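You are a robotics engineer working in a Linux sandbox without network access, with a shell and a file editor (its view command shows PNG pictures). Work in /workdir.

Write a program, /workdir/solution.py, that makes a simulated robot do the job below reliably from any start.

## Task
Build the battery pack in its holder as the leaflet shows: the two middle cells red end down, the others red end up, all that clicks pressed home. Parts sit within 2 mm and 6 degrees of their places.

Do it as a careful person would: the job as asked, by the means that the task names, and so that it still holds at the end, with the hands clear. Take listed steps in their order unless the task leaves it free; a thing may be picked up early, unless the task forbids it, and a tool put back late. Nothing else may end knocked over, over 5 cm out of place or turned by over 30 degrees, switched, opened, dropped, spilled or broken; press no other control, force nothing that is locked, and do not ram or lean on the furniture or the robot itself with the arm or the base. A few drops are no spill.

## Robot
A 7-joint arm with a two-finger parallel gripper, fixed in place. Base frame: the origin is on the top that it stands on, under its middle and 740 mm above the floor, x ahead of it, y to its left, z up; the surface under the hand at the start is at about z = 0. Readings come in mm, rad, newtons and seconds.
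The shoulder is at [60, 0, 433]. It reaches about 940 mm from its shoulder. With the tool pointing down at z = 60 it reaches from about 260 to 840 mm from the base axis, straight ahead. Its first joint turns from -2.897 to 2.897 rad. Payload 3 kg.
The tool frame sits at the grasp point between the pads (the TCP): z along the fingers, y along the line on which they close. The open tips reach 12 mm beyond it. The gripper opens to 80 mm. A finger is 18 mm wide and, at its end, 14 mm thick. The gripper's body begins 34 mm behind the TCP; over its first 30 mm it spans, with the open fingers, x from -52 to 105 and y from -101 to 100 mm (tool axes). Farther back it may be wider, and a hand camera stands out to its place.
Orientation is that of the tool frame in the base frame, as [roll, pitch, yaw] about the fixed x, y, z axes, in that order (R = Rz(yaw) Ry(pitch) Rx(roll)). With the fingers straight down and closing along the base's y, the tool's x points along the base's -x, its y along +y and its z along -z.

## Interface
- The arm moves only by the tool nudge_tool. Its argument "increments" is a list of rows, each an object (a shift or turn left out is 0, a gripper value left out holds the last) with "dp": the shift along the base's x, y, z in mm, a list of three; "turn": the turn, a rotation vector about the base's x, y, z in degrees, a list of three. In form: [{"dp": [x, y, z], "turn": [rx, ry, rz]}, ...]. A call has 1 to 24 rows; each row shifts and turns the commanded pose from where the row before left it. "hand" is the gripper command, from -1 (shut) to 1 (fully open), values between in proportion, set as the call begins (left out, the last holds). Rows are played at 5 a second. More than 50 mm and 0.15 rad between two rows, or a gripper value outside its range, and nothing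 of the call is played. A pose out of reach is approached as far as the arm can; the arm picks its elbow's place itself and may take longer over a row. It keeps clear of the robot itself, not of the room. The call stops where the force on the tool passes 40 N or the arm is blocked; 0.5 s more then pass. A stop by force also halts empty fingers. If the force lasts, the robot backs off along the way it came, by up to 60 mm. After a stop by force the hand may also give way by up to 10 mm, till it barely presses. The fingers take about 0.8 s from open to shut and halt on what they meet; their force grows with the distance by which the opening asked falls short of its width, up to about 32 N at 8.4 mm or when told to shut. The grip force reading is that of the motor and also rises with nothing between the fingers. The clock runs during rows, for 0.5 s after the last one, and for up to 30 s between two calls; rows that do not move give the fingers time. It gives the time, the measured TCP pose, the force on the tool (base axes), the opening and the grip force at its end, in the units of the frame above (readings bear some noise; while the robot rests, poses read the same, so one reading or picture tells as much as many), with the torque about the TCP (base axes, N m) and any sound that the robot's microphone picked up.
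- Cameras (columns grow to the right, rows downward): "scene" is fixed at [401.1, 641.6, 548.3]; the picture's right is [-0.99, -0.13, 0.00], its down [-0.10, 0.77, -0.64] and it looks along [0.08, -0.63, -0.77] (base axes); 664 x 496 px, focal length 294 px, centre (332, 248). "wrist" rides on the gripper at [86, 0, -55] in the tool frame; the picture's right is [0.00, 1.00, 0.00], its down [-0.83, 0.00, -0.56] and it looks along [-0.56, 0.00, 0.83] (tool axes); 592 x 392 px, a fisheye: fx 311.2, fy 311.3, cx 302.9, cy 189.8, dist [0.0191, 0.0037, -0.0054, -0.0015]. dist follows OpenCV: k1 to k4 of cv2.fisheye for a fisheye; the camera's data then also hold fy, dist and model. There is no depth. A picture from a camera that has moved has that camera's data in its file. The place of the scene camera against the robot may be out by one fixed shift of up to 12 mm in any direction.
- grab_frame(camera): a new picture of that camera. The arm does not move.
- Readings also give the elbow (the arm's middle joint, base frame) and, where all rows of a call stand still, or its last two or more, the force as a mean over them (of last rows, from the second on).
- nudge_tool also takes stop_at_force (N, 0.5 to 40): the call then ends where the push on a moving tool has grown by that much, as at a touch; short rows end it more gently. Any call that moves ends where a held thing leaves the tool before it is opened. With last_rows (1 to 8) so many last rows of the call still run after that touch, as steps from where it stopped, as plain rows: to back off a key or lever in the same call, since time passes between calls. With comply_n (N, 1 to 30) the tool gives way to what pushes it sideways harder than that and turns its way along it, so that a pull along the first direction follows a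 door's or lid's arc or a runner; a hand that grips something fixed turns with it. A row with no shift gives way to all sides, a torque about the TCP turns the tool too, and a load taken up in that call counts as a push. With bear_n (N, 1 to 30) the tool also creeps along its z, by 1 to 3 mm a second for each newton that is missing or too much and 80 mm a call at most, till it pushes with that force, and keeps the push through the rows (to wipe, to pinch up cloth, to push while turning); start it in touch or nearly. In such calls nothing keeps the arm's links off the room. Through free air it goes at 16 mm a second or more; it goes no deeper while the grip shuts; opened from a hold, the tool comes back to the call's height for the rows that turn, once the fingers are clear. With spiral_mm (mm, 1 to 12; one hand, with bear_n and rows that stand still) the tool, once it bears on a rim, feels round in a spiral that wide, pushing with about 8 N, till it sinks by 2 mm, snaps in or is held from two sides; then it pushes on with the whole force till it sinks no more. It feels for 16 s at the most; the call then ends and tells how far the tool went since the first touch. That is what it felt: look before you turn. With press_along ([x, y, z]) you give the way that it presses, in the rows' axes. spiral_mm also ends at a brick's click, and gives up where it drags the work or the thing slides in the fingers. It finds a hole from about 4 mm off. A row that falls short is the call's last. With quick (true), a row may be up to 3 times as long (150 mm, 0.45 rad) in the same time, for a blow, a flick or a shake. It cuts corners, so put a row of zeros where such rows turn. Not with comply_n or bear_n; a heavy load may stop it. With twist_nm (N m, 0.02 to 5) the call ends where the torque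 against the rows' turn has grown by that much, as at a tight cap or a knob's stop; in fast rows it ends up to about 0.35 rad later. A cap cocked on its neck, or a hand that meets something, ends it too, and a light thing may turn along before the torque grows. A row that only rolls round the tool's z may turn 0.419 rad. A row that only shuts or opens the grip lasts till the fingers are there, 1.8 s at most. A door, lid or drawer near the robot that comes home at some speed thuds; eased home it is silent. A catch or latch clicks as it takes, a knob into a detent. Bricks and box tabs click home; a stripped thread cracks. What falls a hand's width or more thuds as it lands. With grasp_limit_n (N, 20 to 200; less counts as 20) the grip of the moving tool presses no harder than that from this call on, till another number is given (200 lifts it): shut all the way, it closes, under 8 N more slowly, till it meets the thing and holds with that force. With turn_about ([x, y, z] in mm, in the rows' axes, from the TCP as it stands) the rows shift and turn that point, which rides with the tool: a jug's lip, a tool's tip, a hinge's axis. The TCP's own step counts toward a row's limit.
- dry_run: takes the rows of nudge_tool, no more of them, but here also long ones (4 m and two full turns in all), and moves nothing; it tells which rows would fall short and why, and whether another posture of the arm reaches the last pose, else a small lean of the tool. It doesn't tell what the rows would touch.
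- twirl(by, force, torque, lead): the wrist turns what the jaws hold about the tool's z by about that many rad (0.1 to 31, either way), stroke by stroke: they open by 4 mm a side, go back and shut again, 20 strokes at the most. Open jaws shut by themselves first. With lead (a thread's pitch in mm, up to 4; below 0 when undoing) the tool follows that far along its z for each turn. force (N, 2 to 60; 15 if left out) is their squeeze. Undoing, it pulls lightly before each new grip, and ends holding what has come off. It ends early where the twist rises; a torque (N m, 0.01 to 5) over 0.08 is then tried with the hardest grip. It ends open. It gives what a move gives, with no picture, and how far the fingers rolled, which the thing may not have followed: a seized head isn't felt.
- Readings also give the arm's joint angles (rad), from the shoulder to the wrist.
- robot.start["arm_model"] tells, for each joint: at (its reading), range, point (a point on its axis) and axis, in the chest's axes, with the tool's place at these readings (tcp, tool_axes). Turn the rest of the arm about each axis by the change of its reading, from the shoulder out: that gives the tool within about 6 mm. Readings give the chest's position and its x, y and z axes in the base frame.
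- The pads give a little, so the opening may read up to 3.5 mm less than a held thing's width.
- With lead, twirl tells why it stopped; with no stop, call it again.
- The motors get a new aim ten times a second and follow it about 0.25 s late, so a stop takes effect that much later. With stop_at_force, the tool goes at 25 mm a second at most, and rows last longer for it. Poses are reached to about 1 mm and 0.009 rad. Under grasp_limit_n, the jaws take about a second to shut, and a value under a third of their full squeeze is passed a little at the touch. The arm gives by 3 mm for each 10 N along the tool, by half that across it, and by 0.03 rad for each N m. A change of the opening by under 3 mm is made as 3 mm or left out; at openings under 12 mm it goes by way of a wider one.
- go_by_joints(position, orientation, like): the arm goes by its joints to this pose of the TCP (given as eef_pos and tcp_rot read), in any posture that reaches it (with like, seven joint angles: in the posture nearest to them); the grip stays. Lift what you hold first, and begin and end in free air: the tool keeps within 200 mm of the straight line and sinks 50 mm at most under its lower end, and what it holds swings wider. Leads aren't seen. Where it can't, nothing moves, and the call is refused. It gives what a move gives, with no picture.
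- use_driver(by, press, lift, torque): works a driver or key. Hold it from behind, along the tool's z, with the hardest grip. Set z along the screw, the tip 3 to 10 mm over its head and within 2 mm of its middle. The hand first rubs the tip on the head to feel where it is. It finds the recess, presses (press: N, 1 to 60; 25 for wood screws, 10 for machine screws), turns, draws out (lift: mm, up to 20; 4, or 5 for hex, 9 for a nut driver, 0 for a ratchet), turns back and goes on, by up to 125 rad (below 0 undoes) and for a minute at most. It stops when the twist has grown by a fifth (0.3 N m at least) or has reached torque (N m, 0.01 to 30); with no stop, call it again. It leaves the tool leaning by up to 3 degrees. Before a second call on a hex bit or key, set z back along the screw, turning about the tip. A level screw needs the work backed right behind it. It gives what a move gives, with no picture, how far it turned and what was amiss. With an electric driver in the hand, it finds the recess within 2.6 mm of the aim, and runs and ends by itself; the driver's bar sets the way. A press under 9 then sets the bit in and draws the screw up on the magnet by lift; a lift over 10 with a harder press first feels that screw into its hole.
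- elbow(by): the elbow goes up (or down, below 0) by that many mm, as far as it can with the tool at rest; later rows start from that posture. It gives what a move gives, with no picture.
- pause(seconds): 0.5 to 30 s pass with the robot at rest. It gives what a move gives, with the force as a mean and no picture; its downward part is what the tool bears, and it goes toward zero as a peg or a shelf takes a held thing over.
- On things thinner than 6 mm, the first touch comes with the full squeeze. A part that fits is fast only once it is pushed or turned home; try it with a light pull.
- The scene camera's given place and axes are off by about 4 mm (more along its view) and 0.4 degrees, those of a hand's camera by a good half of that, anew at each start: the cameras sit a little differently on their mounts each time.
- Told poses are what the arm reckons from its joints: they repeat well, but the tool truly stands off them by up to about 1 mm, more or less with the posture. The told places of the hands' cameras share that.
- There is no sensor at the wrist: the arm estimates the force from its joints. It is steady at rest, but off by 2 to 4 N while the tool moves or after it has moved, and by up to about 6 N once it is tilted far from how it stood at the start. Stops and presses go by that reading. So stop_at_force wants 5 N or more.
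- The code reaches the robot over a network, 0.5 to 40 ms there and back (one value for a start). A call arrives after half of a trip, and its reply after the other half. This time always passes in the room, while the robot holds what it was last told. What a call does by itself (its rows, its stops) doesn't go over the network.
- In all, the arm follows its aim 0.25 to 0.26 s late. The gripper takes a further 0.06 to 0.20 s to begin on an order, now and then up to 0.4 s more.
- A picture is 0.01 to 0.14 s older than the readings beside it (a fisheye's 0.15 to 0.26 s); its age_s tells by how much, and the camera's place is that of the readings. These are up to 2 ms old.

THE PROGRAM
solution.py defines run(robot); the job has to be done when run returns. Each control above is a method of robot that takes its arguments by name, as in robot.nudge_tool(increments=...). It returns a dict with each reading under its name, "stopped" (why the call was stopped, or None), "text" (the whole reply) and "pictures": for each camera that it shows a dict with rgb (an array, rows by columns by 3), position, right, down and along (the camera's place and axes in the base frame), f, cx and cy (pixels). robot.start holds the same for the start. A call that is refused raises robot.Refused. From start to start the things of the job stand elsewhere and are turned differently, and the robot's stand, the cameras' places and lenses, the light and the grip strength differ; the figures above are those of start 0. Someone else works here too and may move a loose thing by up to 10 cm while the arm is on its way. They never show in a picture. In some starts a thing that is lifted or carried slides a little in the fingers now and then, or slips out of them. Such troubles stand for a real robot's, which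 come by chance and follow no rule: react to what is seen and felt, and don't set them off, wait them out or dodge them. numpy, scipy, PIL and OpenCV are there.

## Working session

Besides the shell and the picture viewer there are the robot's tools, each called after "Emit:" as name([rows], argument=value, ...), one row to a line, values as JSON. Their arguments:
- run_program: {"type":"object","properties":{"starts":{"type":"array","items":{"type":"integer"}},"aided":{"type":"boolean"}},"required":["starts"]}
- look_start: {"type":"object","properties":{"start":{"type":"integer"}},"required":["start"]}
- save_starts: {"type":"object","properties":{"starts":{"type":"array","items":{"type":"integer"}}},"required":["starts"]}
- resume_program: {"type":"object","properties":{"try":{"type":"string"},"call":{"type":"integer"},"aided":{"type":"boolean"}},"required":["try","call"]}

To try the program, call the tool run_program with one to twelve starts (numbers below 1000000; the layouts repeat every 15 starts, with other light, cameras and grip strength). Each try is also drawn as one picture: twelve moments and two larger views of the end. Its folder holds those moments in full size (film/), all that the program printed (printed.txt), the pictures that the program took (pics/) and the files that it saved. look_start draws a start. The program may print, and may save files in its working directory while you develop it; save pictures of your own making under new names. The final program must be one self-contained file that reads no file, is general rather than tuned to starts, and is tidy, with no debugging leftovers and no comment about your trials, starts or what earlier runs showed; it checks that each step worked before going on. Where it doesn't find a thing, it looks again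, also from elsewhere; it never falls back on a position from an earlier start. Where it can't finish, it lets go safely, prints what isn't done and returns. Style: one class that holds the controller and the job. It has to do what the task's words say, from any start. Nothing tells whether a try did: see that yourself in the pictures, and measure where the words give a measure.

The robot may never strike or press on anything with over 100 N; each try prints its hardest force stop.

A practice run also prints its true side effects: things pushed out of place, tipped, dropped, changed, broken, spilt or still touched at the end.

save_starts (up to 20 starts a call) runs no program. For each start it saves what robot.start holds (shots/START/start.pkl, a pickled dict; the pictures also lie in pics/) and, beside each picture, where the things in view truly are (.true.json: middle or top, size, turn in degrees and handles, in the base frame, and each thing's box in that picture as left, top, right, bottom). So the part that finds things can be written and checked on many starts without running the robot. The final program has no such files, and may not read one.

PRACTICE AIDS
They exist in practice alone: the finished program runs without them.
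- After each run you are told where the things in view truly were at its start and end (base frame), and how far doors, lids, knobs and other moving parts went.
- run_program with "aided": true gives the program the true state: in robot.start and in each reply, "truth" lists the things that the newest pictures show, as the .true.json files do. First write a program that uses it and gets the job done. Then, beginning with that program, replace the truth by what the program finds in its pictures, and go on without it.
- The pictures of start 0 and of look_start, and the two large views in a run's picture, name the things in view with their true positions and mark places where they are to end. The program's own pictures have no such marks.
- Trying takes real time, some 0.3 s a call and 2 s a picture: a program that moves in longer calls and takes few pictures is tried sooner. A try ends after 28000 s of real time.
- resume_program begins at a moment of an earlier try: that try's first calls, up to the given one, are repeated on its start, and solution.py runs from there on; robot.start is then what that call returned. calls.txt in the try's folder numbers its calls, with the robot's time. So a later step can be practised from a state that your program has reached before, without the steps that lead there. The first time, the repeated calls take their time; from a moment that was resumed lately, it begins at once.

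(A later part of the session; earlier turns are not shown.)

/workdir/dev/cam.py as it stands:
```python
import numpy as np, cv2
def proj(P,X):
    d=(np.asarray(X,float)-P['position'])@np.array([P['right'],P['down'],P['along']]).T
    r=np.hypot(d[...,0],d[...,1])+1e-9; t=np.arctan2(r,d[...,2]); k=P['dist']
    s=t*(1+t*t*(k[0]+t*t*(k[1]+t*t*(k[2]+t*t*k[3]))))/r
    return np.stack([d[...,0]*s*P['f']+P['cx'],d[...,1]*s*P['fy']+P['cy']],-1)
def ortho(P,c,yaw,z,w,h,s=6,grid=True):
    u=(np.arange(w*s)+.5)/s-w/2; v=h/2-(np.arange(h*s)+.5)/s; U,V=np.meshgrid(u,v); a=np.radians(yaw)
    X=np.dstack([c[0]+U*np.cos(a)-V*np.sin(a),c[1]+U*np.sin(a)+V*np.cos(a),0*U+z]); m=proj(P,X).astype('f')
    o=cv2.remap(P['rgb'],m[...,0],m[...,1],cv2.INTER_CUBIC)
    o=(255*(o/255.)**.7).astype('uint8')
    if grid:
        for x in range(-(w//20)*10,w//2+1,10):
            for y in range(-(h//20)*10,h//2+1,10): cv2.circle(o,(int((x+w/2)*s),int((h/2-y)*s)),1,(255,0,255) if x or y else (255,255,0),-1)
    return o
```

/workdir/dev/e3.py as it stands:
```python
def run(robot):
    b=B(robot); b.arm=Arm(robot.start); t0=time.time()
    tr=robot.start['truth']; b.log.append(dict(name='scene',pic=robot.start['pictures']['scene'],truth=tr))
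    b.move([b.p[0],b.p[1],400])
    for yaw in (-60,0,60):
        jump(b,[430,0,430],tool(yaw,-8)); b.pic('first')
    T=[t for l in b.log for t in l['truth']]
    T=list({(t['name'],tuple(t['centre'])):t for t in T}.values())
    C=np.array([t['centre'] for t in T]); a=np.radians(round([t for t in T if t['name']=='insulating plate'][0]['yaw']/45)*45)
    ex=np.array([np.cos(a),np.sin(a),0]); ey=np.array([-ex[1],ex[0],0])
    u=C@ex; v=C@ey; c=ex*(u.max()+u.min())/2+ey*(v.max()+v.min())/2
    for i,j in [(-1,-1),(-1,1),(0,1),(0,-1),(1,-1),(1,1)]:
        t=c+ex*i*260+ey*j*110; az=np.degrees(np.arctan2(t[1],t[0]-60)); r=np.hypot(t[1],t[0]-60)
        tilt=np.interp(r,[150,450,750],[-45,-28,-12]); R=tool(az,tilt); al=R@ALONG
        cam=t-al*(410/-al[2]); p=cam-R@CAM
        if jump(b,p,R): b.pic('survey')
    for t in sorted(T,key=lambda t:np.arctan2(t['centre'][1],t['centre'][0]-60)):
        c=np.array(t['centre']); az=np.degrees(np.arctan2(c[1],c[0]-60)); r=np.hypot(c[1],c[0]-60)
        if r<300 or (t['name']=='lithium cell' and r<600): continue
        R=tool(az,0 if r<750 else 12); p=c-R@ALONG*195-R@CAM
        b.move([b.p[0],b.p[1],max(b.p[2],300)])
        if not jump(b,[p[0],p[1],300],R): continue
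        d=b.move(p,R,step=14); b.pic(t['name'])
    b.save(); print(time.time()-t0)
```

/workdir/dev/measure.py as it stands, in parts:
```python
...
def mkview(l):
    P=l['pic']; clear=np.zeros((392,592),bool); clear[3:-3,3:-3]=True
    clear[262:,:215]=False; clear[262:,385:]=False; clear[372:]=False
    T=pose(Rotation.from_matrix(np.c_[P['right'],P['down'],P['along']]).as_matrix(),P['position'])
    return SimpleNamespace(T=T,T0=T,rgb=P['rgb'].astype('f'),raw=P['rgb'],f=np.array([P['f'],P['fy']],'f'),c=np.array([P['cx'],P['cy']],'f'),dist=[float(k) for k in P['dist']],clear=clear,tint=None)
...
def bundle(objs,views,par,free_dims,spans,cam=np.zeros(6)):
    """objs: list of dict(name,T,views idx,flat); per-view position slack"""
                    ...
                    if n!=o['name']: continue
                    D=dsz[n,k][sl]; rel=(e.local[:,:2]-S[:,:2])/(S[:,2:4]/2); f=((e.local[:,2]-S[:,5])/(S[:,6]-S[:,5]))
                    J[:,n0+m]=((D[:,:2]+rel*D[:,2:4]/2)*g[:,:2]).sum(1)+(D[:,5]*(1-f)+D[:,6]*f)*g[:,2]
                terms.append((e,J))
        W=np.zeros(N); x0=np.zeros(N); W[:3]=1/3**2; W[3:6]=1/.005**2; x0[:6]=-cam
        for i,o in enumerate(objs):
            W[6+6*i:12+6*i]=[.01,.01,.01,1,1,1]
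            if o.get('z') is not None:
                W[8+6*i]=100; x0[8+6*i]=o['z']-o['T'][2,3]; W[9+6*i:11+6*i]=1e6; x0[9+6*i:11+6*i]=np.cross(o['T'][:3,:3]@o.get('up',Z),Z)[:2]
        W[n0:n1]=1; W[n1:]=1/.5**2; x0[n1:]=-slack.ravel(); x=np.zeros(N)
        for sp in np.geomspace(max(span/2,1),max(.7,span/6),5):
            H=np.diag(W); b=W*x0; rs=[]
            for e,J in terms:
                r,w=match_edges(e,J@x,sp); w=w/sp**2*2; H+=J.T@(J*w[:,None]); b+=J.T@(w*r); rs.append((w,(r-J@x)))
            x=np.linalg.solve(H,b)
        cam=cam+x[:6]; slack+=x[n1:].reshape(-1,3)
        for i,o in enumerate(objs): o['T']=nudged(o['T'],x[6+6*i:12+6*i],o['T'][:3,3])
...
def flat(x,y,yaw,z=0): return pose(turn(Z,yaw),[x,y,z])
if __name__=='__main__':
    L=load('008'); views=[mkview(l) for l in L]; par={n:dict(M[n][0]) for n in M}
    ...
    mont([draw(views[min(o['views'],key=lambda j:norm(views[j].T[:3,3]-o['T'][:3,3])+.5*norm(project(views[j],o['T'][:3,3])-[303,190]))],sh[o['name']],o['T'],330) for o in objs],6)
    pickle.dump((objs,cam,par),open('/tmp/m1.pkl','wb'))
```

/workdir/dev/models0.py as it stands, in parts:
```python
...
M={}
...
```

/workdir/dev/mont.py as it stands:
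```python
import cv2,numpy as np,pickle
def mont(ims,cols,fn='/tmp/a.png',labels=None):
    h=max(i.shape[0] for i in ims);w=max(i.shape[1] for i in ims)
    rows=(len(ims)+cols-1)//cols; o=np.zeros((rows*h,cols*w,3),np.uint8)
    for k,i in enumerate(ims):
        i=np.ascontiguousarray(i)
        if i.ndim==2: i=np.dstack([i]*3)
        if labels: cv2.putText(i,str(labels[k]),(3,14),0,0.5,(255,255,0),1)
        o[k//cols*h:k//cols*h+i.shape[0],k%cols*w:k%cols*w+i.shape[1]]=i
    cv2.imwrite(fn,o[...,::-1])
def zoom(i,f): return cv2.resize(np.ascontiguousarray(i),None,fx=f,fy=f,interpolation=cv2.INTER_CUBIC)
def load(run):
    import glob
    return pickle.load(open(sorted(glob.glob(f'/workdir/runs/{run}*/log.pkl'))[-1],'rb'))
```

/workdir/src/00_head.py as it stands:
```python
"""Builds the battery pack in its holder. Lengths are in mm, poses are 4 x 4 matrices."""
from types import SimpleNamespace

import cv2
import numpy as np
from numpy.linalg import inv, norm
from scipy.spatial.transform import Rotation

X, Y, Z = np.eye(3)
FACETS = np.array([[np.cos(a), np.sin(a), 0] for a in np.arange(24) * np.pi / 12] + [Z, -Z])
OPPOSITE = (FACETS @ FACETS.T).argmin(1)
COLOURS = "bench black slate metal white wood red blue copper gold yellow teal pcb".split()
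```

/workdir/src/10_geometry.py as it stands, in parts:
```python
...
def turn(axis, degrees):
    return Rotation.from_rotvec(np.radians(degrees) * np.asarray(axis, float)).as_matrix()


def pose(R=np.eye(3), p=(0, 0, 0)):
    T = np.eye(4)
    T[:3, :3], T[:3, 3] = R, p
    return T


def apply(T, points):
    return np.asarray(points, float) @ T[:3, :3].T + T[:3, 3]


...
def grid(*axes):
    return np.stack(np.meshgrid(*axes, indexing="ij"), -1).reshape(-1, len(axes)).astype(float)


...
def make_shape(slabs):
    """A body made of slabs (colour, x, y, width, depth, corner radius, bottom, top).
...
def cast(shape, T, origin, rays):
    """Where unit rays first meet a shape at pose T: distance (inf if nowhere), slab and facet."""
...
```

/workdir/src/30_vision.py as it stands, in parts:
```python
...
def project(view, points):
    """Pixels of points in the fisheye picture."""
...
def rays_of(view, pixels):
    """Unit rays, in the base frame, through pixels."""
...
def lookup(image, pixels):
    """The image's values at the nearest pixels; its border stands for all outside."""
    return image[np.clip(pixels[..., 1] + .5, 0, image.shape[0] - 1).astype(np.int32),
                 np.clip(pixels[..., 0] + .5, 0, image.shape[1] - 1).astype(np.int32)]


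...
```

View /tmp/a.png

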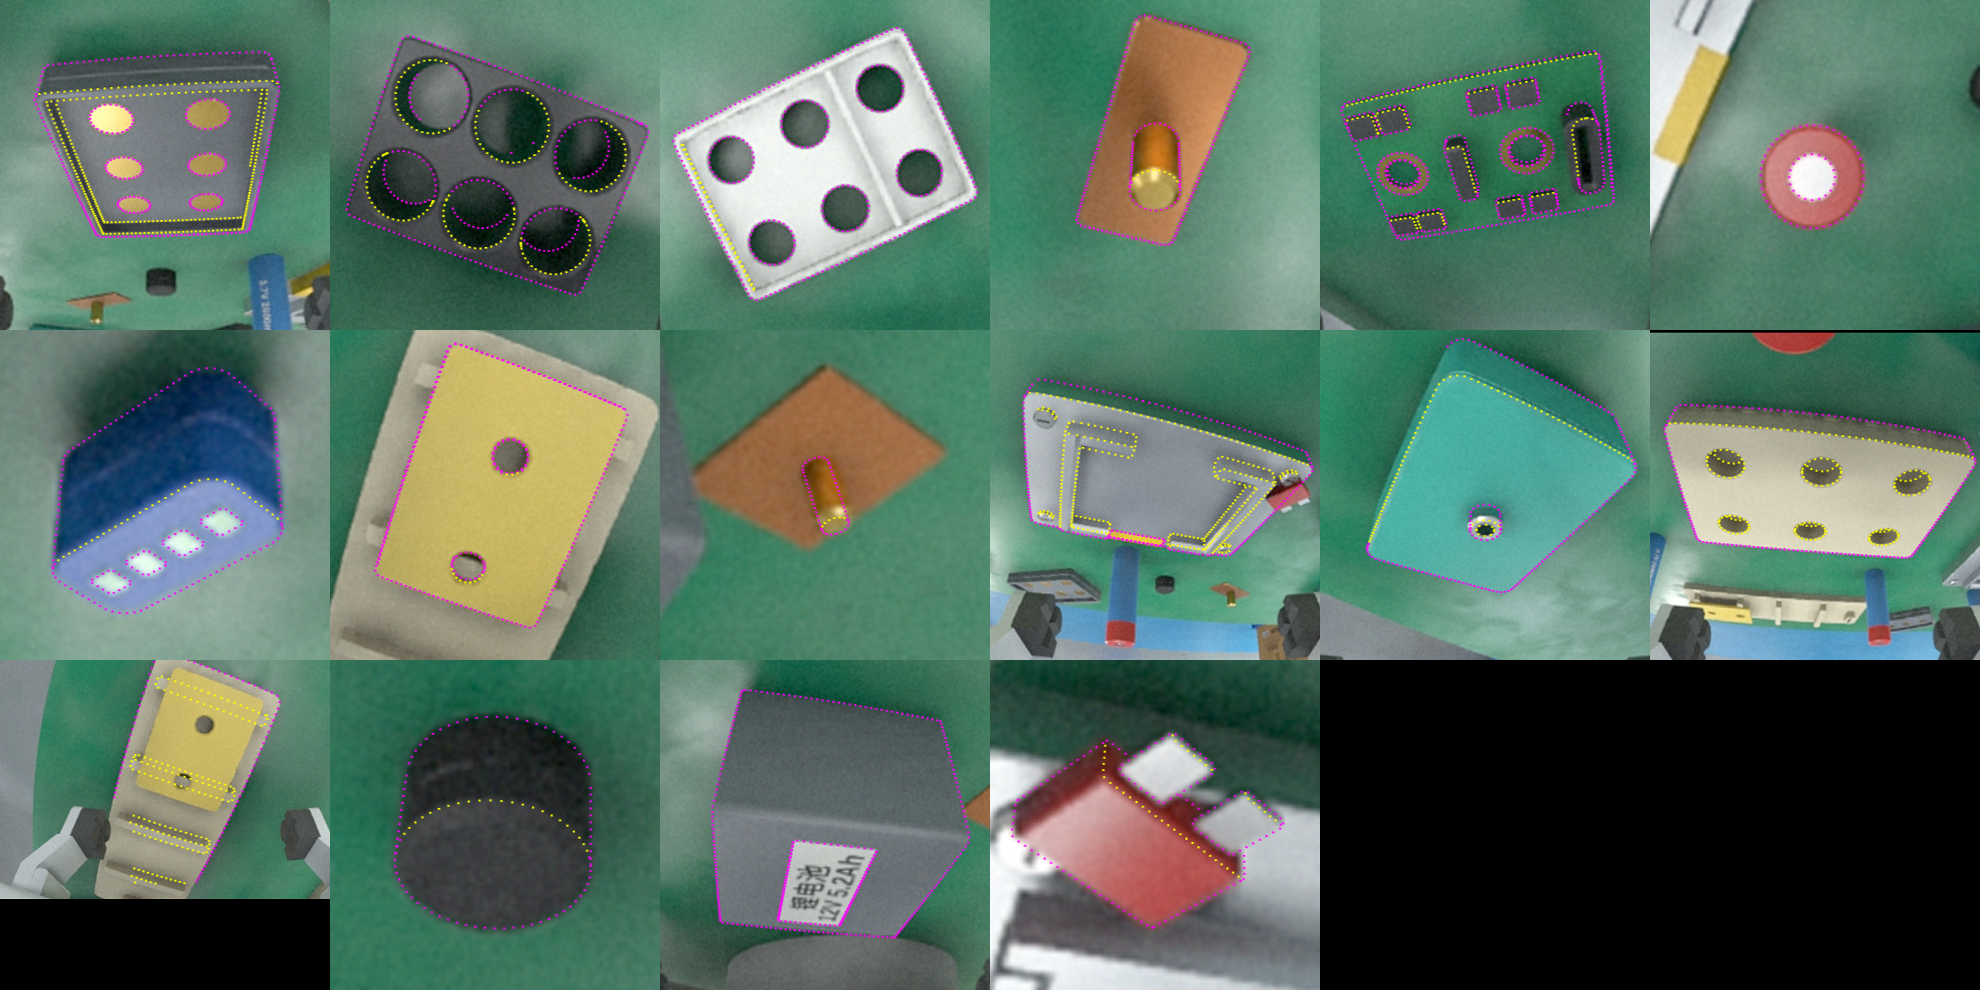

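```bash
cd /workdir; cat > dev/measure2.py <<'E'
exec(open('/workdir/dev/measure.py').read().split("if __name__")[0].replace("W[8+6*i]=100","W[8+6*i]=.3"))
objs,cam,par=pickle.load(open('/tmp/m1.pkl','rb'))
L=load('008'); views=[mkview(l) for l in L]
for n in ('wide','narrow','upper'): par[n]=dict(M[n][0])
par['board'].update(sw=8,sh=22,iw=2.5,ih=16.5,st=10); par['foot'].update(t=11,fl=6); par['lower']['t']=20; par['ind']['t']=14; par['holder']['t']=10; par['insul']['t']=3; par['cap']['t']=10.5
for n in par:
    if 'px' in par[n] and n!='rack': par[n].update(px=21.75,py=12.3)
for o in objs: o['T'][2,3]-=.7
fixed=lambda n,k:(n in('lower','upper','insul','sleeve','foot') and k in 'wht') or (n,k) in(('cell','t'),('ind','t'),('board','st'),('board','iw'),('upper','sk'),('fuse','bw'),('wide','z'),('narrow','z'),('wide','t'))
objs=[o for o in objs if o['name'] not in('wide','tray','rack')]
cam,sh=bundle(objs,views,par,lambda n,k:not fixed(n,k),[6,4,4,3,3,2],cam)
for o in objs: n=o['name']; print(n,o['T'][2,3].round(2),' '.join(f'{k}={v:.2f}' for k,v in par[n].items()))
L=load('004')[15:]; views=[mkview(l) for l in L]
I=dict(foot=flat(352,338,-97),lower=flat(408,38,15),upper=flat(131,317,-93),wide=flat(573,369,-78),narrow=flat(488,106,104),cell=flat(432,339,0),insul=flat(814,277,174,16))
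objs=[dict(name=n,T=T,z=T[2,3],views=[j for j,v in enumerate(views) if norm(v.T[:3,3]-T[:3,3])<260 and abs(project(v,T[:3,3])-[303,160]).max()<130]) for n,T in I.items()]
cam,sh=bundle(objs,views,par,lambda n,k:0,[14,10,6,4])
cam,sh=bundle(objs,views,par,lambda n,k:not fixed(n,k),[4,3,3,2],cam)
for o in objs: n=o['name']; print(n,len(o['views']),o['T'][:3,3].round(2),' '.join(f'{k}={v:.2f}' for k,v in par[n].items()))
E
python3 dev/measure2.py
```

```text
rms 0.3492690555490721 cam [ 1.03 -0.01  2.48] [ 0.05  0.1  -0.21] slack [0.59 0.48 0.6 ]
foot -1.14 w=74.25 h=56.14 t=11.00 wi=69.15 hi=50.89 fl=5.93 d=11.18 px=21.94 py=12.37
lower -1.65 w=68.00 h=50.00 t=20.00 d=18.83 px=21.79 py=12.34
upper -2.61 w=68.00 h=50.00 t=14.00 wi=64.49 hi=45.35 fl=9.31 d=12.63 rx=11.10 rw=1.71 px=22.43 py=12.68 sk=9.00
narrow -1.22 w=18.62 h=43.39 t=0.83 d=7.62 z=16.00
board -0.64 t=1.97 a=-10.62 b=21.82 do=13.25 di=8.84 c0=-12.40 c1=-3.34 c2=18.79 c3=26.77 cy=16.05 cw=6.94 ch=5.87 ct=3.62 sx=-23.97 sw=7.82 sh=21.00 st=10.00 iw=2.50 ih=17.68 hx=5.77 hw=4.36 hh=15.90 ht=7.20
cell -0.74 d=18.38 t=65.00 b=52.11 k=8.12
ind 0.65 w=11.82 h=22.68 t=14.00 l=3.07 s=4.83
insul 16.6 w=66.00 h=48.00 t=3.00 d=9.06 a=-10.38 b=21.67
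holder -0.74 w=124.50 h=88.54 t=9.55 mw=32.15 my=36.18 xi=37.58 xo=43.68 yi=28.87 yo=34.58 gx=17.46 rt=16.76 sx=53.28 sy=34.20 sd=8.66 st=10.93
lid 2.39 w=74.22 h=56.26 t=21.07 d=8.85 di=5.30 z=25.15
cap -0.89 d=15.78 t=9.48
sleeve 26.38 w=74.00 h=56.00 t=73.00 k=2.00 lw=54.59 l0=22.91 l1=47.35
fuse 11.71 w=4.67 h=19.05 t=18.13 b=6.29 bw=0.80 bh=5.47 by=4.84
rms 0.3731157327045548 cam [-2.73  1.41 -2.63] [ 0.15 -0.02 -0.09] slack [0.14 0.23 0.39]
rms 0.32262887468856905 cam [-2.83  1.68 -3.27] [ 0.18  0.03 -0.16] slack [0.15 0.27 0.38]
foot 6 [354.19 339.39  -0.26] w=74.25 h=56.14 t=11.00 wi=68.82 hi=50.57 fl=6.06 d=11.13 px=21.92 py=12.37
lower 3 [409.94  38.37  -1.67] w=68.00 h=50.00 t=20.00 d=19.25 px=22.01 py=12.24
upper 1 [134.29 320.18  -2.63] w=68.00 h=50.00 t=14.00 wi=68.22 hi=47.49 fl=8.43 d=13.05 rx=12.25 rw=1.69 px=23.23 py=12.94 sk=9.00
wide 2 [575.58 368.96  -0.56] w=40.70 h=43.61 t=1.50 d=7.94 z=16.00
narrow 1 [489.93 104.08  -0.02] w=18.74 h=43.60 t=0.19 d=5.82 z=16.00
cell 5 [435.03 340.04   0.39] d=18.32 t=65.00 b=52.30 k=8.05
insul 1 [815.96 277.69  17.85] w=66.00 h=48.00 t=3.00 d=9.71 a=-11.01 b=21.87
```

```bash
cd /workdir
cat > dev/measure3.py <<'E'
exec(open('/workdir/dev/measure.py').read().split("if __name__")[0])
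import glob
def ld(s): return pickle.load(open(f'/workdir/runs/009_start{s}/log.pkl','rb'))
print({t['name']:(t['size'],t['foot_top_z']) for s in (0,1,3,6,8,13) for l in ld(s) for t in l['truth'] if t['name'] in('pack lid',) or 'cap' in t['name'] or 'holder' in t['name']})
from cam import ortho
ims=[]
for s in (0,1,3,6,8,13):
    L=ld(s)[1:10]; acc=0;W=0
    G=np.dstack([*np.meshgrid(np.arange(-100,1000,2.),np.arange(520,-720,-2.)),np.zeros((620,550))])
    for l in L:
        v=mkview(l); px=project(v,G).astype('f'); w=lookup(v.clear,px)*(v.T[2,3]/norm(G-v.T[:3,3],axis=2))**40
        acc=acc+cv2.remap(v.rgb,px,None,1)*w[...,None]; W=W+w[...,None]
    im=(acc/(W+1e-30)).astype('uint8')
    for x in range(0,1000,100):
        for y in range(-700,501,100): cv2.circle(im,((x+100)//2,(520-y)//2),2,(255,0,255),-1)
    ims.append(im)
mont(ims,3,labels=[0,1,3,6,8,13])
E
python3 dev/measure3.py
```

```text
{'pack lid': ([74.0, 56.0, 31.0], [0.0, 31.0])}
```

View /tmp/a.png

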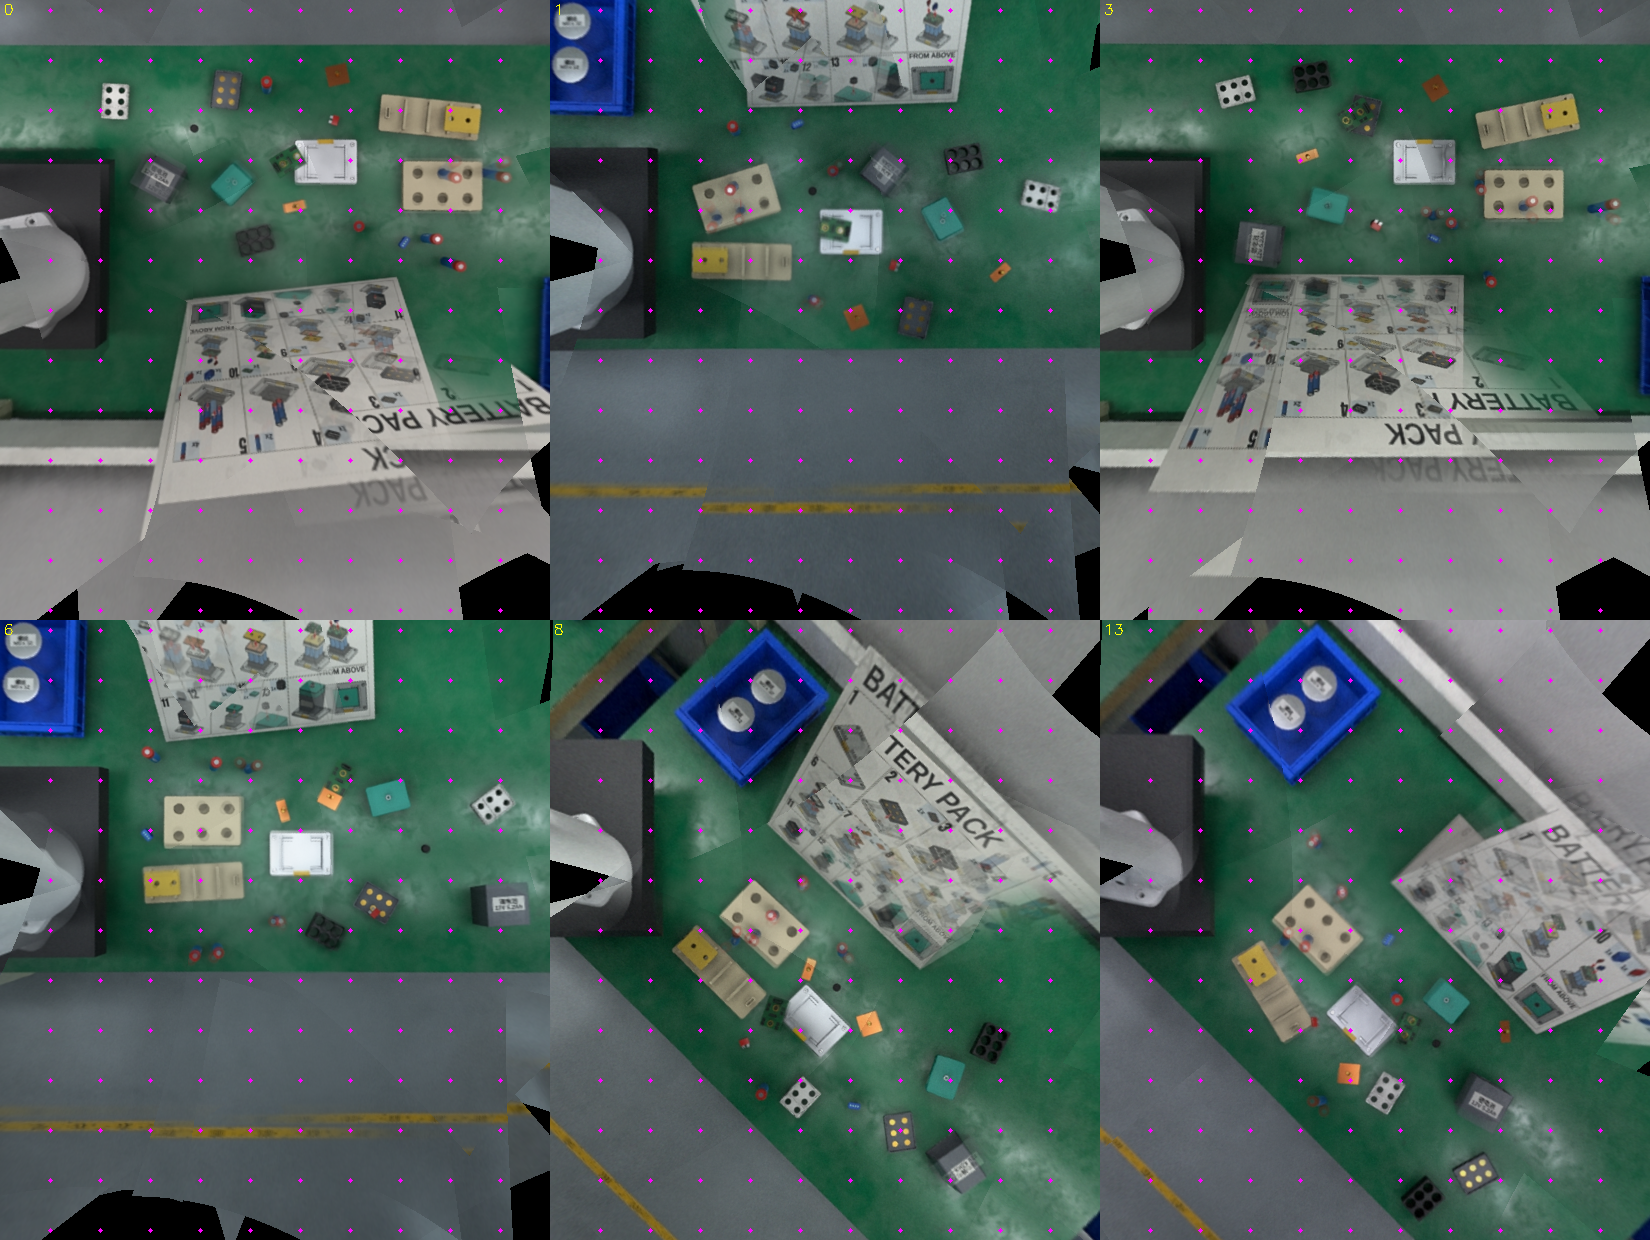

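```bash
cd /workdir
cat > src/20_models.py <<'E'


# ---------------------------------------------------------------- the things

def block(colour, w, h, r, z0, z1, x=0, y=0):
    return colour, x, y, w, h, r, z0 - .01 * (not colour), z1 + .01 * (not colour)


def disc(colour, d, z0, z1, x=0, y=0):
    return block(colour, d, d, d / 2, z0, z1, x, y)


def bus_plate(width):
    return [block("copper", width, 43.4, 1.5, 0, 1), disc("gold", 7.8, 1, 15.7)]


SIDES = (-1, 1)
BORES = [(x, y) for x in (0, -21.8, 21.8) for y in (-12.35, 12.35)]
POSTS = (-10.8, 21.8)
SHAPES = {name: make_shape(slabs) for name, slabs in {
    "holder": [block("metal", 124.2, 88.2, 4, 0, 10), block("yellow", 32, 8.2, 0, 2, 10.2, y=-40.2)]
    + [block("metal", 6, 69, 0, 10, 17, x=40.6 * s) for s in SIDES]
    + [block("metal", 20, 6, 0, 10, 17, 27.5 * s, 31.7 * t) for s in SIDES for t in SIDES]
    + [disc("metal", 8.7, 10, 11.4, 53.2 * s, 34.1 * t) for s in SIDES for t in SIDES],
    "rack": [block("wood", 152.6, 100.5, 5, 0, 16)]
    + [disc(None, 19.4, 4, 16, x, 26 * s) for x in (-48, 0, 48) for s in SIDES],
    "tray": [block("wood", 196, 72, 5, 0, 8), block("wood", 9, 23, 3, 8, 16, x=84)]
    + [block("wood", 5, 60, 0, 8, 16, x=x) for x in (-82.5, -36.5, 4, 50)],
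    "leaflet": [block("white", 420, 3, 0, 0, 297)],
    "foot": [block("slate", 74.2, 56.1, 2.5, 0, 11), block(None, 69, 50.8, .5, 6, 11)]
    + [disc("gold", 11.1, 6, 6.2, *b) for b in BORES],
    "lower spacer": [block("black", 68, 50, 2, 0, 20)] + [disc(None, 19, 0, 20, *b) for b in BORES],
    "cell": [disc("blue", 18.35, 0, 52.2), disc("red", 18.35, 52.2, 64.9), disc("metal", 8.1, 64.9, 65.1),
             disc("metal", 15, -.1, 0)],
    "upper spacer": [block("white", 68, 50, 2, 0, 14), block(None, 42, 45, .3, 12, 14, x=-11),
                     block(None, 20, 45, .3, 12, 14, x=22)]
    + [disc(None, 12.3, 10, 12, *b) for b in BORES] + [disc(None, 19, 0, 10, *b) for b in BORES],
    "wide bus plate": bus_plate(40.5),
    "narrow bus plate": bus_plate(18.6),
    "insulating plate": [block("yellow", 66, 48, 2, 0, 3)] + [disc(None, 9, 0, 3, x) for x in POSTS],
    "board": [block("pcb", 62, 44, 1.5, 0, 1.6)] + [disc(None, 8.8, 0, 1.6, x) for x in POSTS]
    + [s for x in POSTS for s in (disc("gold", 13.2, 1.6, 1.8, x), disc(None, 8.8, 1.6, 1.8, x))]
    + [block("black", 6.9, 5.9, 0, 1.6, 3.3, x, 16 * s) for x in (-12.5, -3.5, 18.7, 26.7) for s in SIDES]
    + [block("black", 4.2, 16, .3, 1.6, 7, x=5.6), block("black", 7.8, 21.6, 3, 1.6, 9.6, x=-24.4),
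       block(None, 2.6, 16.5, .3, 1.6, 9.6, x=-24.4)],
    "fuse": [block("red", 4.8, 19, .5, 6.3, 18.1)] + [block("metal", .8, 5.5, 0, 0, 6.3, y=4.8 * s) for s in SIDES],
    "indicator": [block("blue", 11.8, 22.7, 3, 0, 14)]
    + [block("white", 3, 3, 0, 14, 14.2, y=4.83 * k) for k in (-1.5, -.5, .5, 1.5)],
    "sleeve": [block("slate", 74, 56, 2, 0, 73), block(None, 70, 52, .5, 0, 73),
               block("white", 54.6, .2, 0, 23, 47.4, y=-28.1)],
    "lid": [block("teal", 74.2, 56.2, 5, 4, 25), disc("metal", 8.8, 25, 30), disc(None, 5.2, 25, 30),
            block("teal", 69, 51, 3, 0, 4)],
    "cap": [disc("black", 15.8, 0, 10.4)],
}.items()}
E
cat > dev/colours.py <<'E'
exec(open('/workdir/dev/measure.py').read().split("if __name__")[0].replace("W[8+6*i]=100","W[8+6*i]=1"))
exec(open('/workdir/src/20_models.py').read())
NM={'pack foot':'foot','lower cell spacer':'lower spacer','lithium cell':'cell','upper cell spacer':'upper spacer','wide bus plate':'wide bus plate','narrow bus plate':'narrow bus plate','insulating plate':'insulating plate','protection board':'board','red fuse':'fuse','charge indicator':'indicator','pack sleeve':'sleeve','pack lid':'lid'}
class Fix:
    def __init__(s,n): s.n=n
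    def __call__(s,p): return SL[s.n]
src=open('/workdir/src/20_models.py').read().replace("SHAPES = {name: make_shape(slabs)","SL = {name: slabs"); exec(src)
M={n:({},Fix(n)) for n in SL}; par={n:{} for n in SL}
def truth_pose(t):
    n=NM[t['name']]; R=turn(Z,t['yaw'])
    if n=='sleeve': R=R@turn(X,-90)
    if n=='fuse': R=R@turn(Y,-90)
    return n,pose(R,np.array(t['centre'])-R@SHAPES[n].middle)
HOLD={0:(551,197,180),1:(502,57,0),3:(548,197,180),6:(402,55,0),8:(433,-280,-45),13:(424,-280,-45)}
EXTRA={0:[('rack',784,150,0),('cap',287,264,0)],1:[('rack',272,123,16),('cap',424,140,0)],3:[('rack',748,133,0)],6:[('rack',206,117,0),('cap',651,63,0)],8:[('rack',330,-88,-42),('cap',474,-215,0)],13:[('rack',335,-97,-42),('cap',573,-326,0)]}
data=[]
for s in (0,1,3,6,8,13):
    L=pickle.load(open(f'/workdir/runs/009_start{s}/log.pkl','rb'))[4:]; views=[mkview(l) for l in L]
    T=list({(t['name'],tuple(t['centre'])):t for l in L for t in l['truth']}.values())
    I=[truth_pose(t) for t in T if t['tilt'] in(0,90)]+[('holder',flat(*HOLD[s]))]+[(n,flat(x,y,a)) for n,x,y,a in EXTRA[s]]
    objs=[dict(name=n,T=T,z=T[2,3] if T[2,2]>.9 else None,views=[j for j,v in enumerate(views) if abs(project(v,T[:3,3])-[303,160]).max()<170 and norm(v.T[:3,3]-T[:3,3])<470]) for n,T in I]
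    for o in objs: o['views']=sorted(o['views'],key=lambda j:norm(views[j].T[:3,3]-o['T'][:3,3]))[:5]
    objs=[o for o in objs if o['views']]
    cam,sh=bundle(objs,views,par,lambda n,k:0,[10,7,4,3])
    px=grid(np.arange(592),np.arange(392))
    for v in views:
        rays=rays_of(v,px); D=np.full(len(px),np.inf); C=np.zeros(len(px),int); O=np.zeros(len(px),int)-1
        for k,o in enumerate(objs):
            d,sl,_=cast(sh[o['name']],o['T'],v.T[:3,3],rays); m=d<D; D[m]=d[m]; C[m]=sh[o['name']].colour[sl[m]]; O[m]=k
        g=v.T[:3,3]+rays*(-v.T[2,3]/np.minimum(rays[:,2],-.01))[:,None]; h=apply(inv(flat(*HOLD[s])),g)
        ok=np.where(O<0,(abs(h[:,0]-100*np.sign(HOLD[s][2]-90)*-1)<300)&(abs(h[:,1])<200)&(g[:,0]>260),D<520).reshape(592,392).T&v.clear
        C=C.reshape(592,392).T; O=O.reshape(592,392).T; img=cv2.GaussianBlur(v.rgb,(0,0),.8)
        bench=np.median(img[ok&(O<0)],0) if (ok&(O<0)).any() else np.zeros(3)
        for k in np.unique(O):
            for c in np.unique(C[O==k]):
                m=cv2.erode(((C==c)&(O==k)&ok).astype('uint8'),np.ones((3,3) if k>=0 else (9,9),'uint8'))>0
                if m.sum()>2 and (k<0 or views.index(v) in objs[k]['views']): p=img[m]; data.append((s,'bench' if k<0 else objs[k]['name'],COLOURS[c],p[np.random.choice(len(p),min(len(p),300))]))
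    print(s,np.median(np.vstack([d[3] for d in data if d[0]==s and d[1]=='bench']),0),np.mean([v.raw[380:388,10:60].mean((0,1)) for v in views],0))
pickle.dump(data,open('/tmp/colours.pkl','wb'))
E
python3 - <<'E'
s=open('/workdir/dev/colours.py').read().replace("views.index(v) in objs[k]['views']","[id(w) for w in views].index(id(v)) in objs[k]['views']")
open('/workdir/dev/colours.py','w').write(s)
E
time python3 dev/colours.py; cat > dev/colplot.py <<'E'
import pickle,numpy as np,cv2,sys; sys.path.insert(0,'/workdir/dev')
from mont import *
data=pickle.load(open('/tmp/colours.pkl','rb'))
keys=sorted({(d[2],d[1] if d[2] in('slate','black','gold','metal','white') and d[1] in('foot','sleeve','board','holder','upper spacer') else '') for d in data}); ims=[]
for k in keys:
    P=np.vstack([d[3] for d in data if d[2]==k[0] and (d[1]==k[1] or (k[1]=='' and (d[2],d[1]) not in keys))])
    l=np.log(P+12); a=l[:,0]-l[:,1]; b=l[:,2]-l[:,1]; v=l.mean(1)
    im=np.full((260,330,3),90,'uint8')
    for t in np.arange(-1.5,1.6,.5): im[:,int(130+t*80)]=60 if t else 20; im[int(130-t*80),:260]=60 if t else 20
    im[np.clip(130-b*80,0,259).astype(int),np.clip(130+a*80,0,259).astype(int)]=np.clip(P*1.3,0,255)
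    h=np.histogram(v,65,(2.4,5.65))[0]
    for i,n in enumerate(h): im[259-i*4-3:259-i*4,262:262+int(n/h.max()*65)]=255
    ims.append(im); print(k,len(P),np.percentile(np.c_[a,b,v],[10,50,90],axis=0).T.round(2).tolist())
mont(ims,6,labels=[' '.join(k) for k in keys])
E
python3 dev/colplot.py
```

```text
rms 0.3264776709382508 cam [-1.07  1.92 -1.51] [ 0.01 -0.   -0.21] slack [0.79 0.6  0.68]
0 [47.05 97.18 71.44] [138.16 141.04 138.13]
rms 0.36191344635881745 cam [-0.04  1.41 -1.45] [ 0.14 -0.12  0.04] slack [0.65 0.95 0.45]
1 [37.66 88.4  67.39] [122.99 134.82 138.04]
rms 0.3166712693394613 cam [ 2.27  2.53 -0.85] [ 0.14 -0.13 -0.18] slack [1.07 0.54 0.77]
3 [40.39 88.89 64.58] [114.74 120.37 115.76]
rms 0.34253941103578256 cam [-0.    1.33  2.7 ] [-0.02  0.27  0.02] slack [0.6  0.55 0.64]
6 [ 45.39 102.2   76.48] [100.65 111.05 110.57]
rms 0.3379269515595509 cam [-0.45  2.55 -3.97] [-0.04  0.08  0.18] slack [0.57 0.69 0.54]
8 [41.3  93.96 68.02] [100.36 106.92 105.16]
rms 0.3646216876859199 cam [3.64 1.11 2.88] [ 0.11 -0.03  0.06] slack [0.7  0.53 0.47]
13 [38.03 84.49 63.24] [113.97 118.39 120.54]
('bench', '') 28500 [[-0.94, -0.62, -0.25], [-0.32, -0.25, -0.13], [4.02, 4.33, 4.74]]
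('black', '') 10183 [[-0.46, -0.08, -0.0], [-0.2, -0.01, 0.05], [2.9, 3.75, 4.26]]
('blue', '') 23143 [[-0.88, -0.72, -0.26], [0.22, 0.37, 0.52], [3.78, 4.11, 4.48]]
('copper', '') 13309 [[0.31, 0.45, 0.51], [-0.53, -0.48, -0.41], [4.11, 4.6, 5.13]]
('gold', '') 4317 [[0.14, 0.29, 0.64], [-1.14, -0.75, -0.59], [3.61, 4.15, 4.96]]
('gold', 'foot') 5211 [[-0.04, 0.14, 0.21], [-0.7, -0.56, -0.33], [4.12, 4.74, 5.34]]
('metal', '') 6242 [[-0.06, -0.0, 0.13], [-0.01, 0.02, 0.04], [4.55, 4.86, 5.51]]
('metal', 'holder') 8700 [[-0.47, -0.04, -0.01], [-0.21, 0.02, 0.06], [4.31, 5.02, 5.39]]
('red', '') 21903 [[0.55, 0.92, 1.15], [-0.22, -0.07, -0.0], [3.78, 4.25, 4.7]]
('slate', 'foot') 7066 [[-0.27, -0.08, -0.02], [-0.1, 0.04, 0.08], [3.7, 4.37, 4.69]]
('slate', 'sleeve') 5400 [[-0.22, -0.09, -0.03], [-0.01, 0.05, 0.08], [3.77, 4.45, 4.73]]
('teal', '') 4200 [[-1.18, -0.8, -0.67], [-0.12, -0.08, -0.05], [3.89, 4.66, 4.8]]
('white', '') 177 [[-0.4, -0.35, -0.23], [-0.2, -0.09, 0.03], [4.76, 4.87, 5.11]]
('white', 'sleeve') 4855 [[-0.06, -0.02, 0.01], [-0.02, 0.0, 0.02], [4.68, 5.07, 5.33]]
('white', 'upper spacer') 4838 [[-0.08, -0.02, 0.0], [-0.04, -0.01, 0.01], [4.33, 5.07, 5.3]]
('wood', '') 5700 [[-0.01, 0.04, 0.07], [-0.18, -0.15, -0.12], [4.39, 5.07, 5.24]]
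('yellow', '') 9517 [[0.09, 0.15, 0.21], [-1.26, -0.75, -0.56], [4.45, 4.81, 4.99]]
real	0m32.772s
user	0m58.282s
sys	0m1.100s
```

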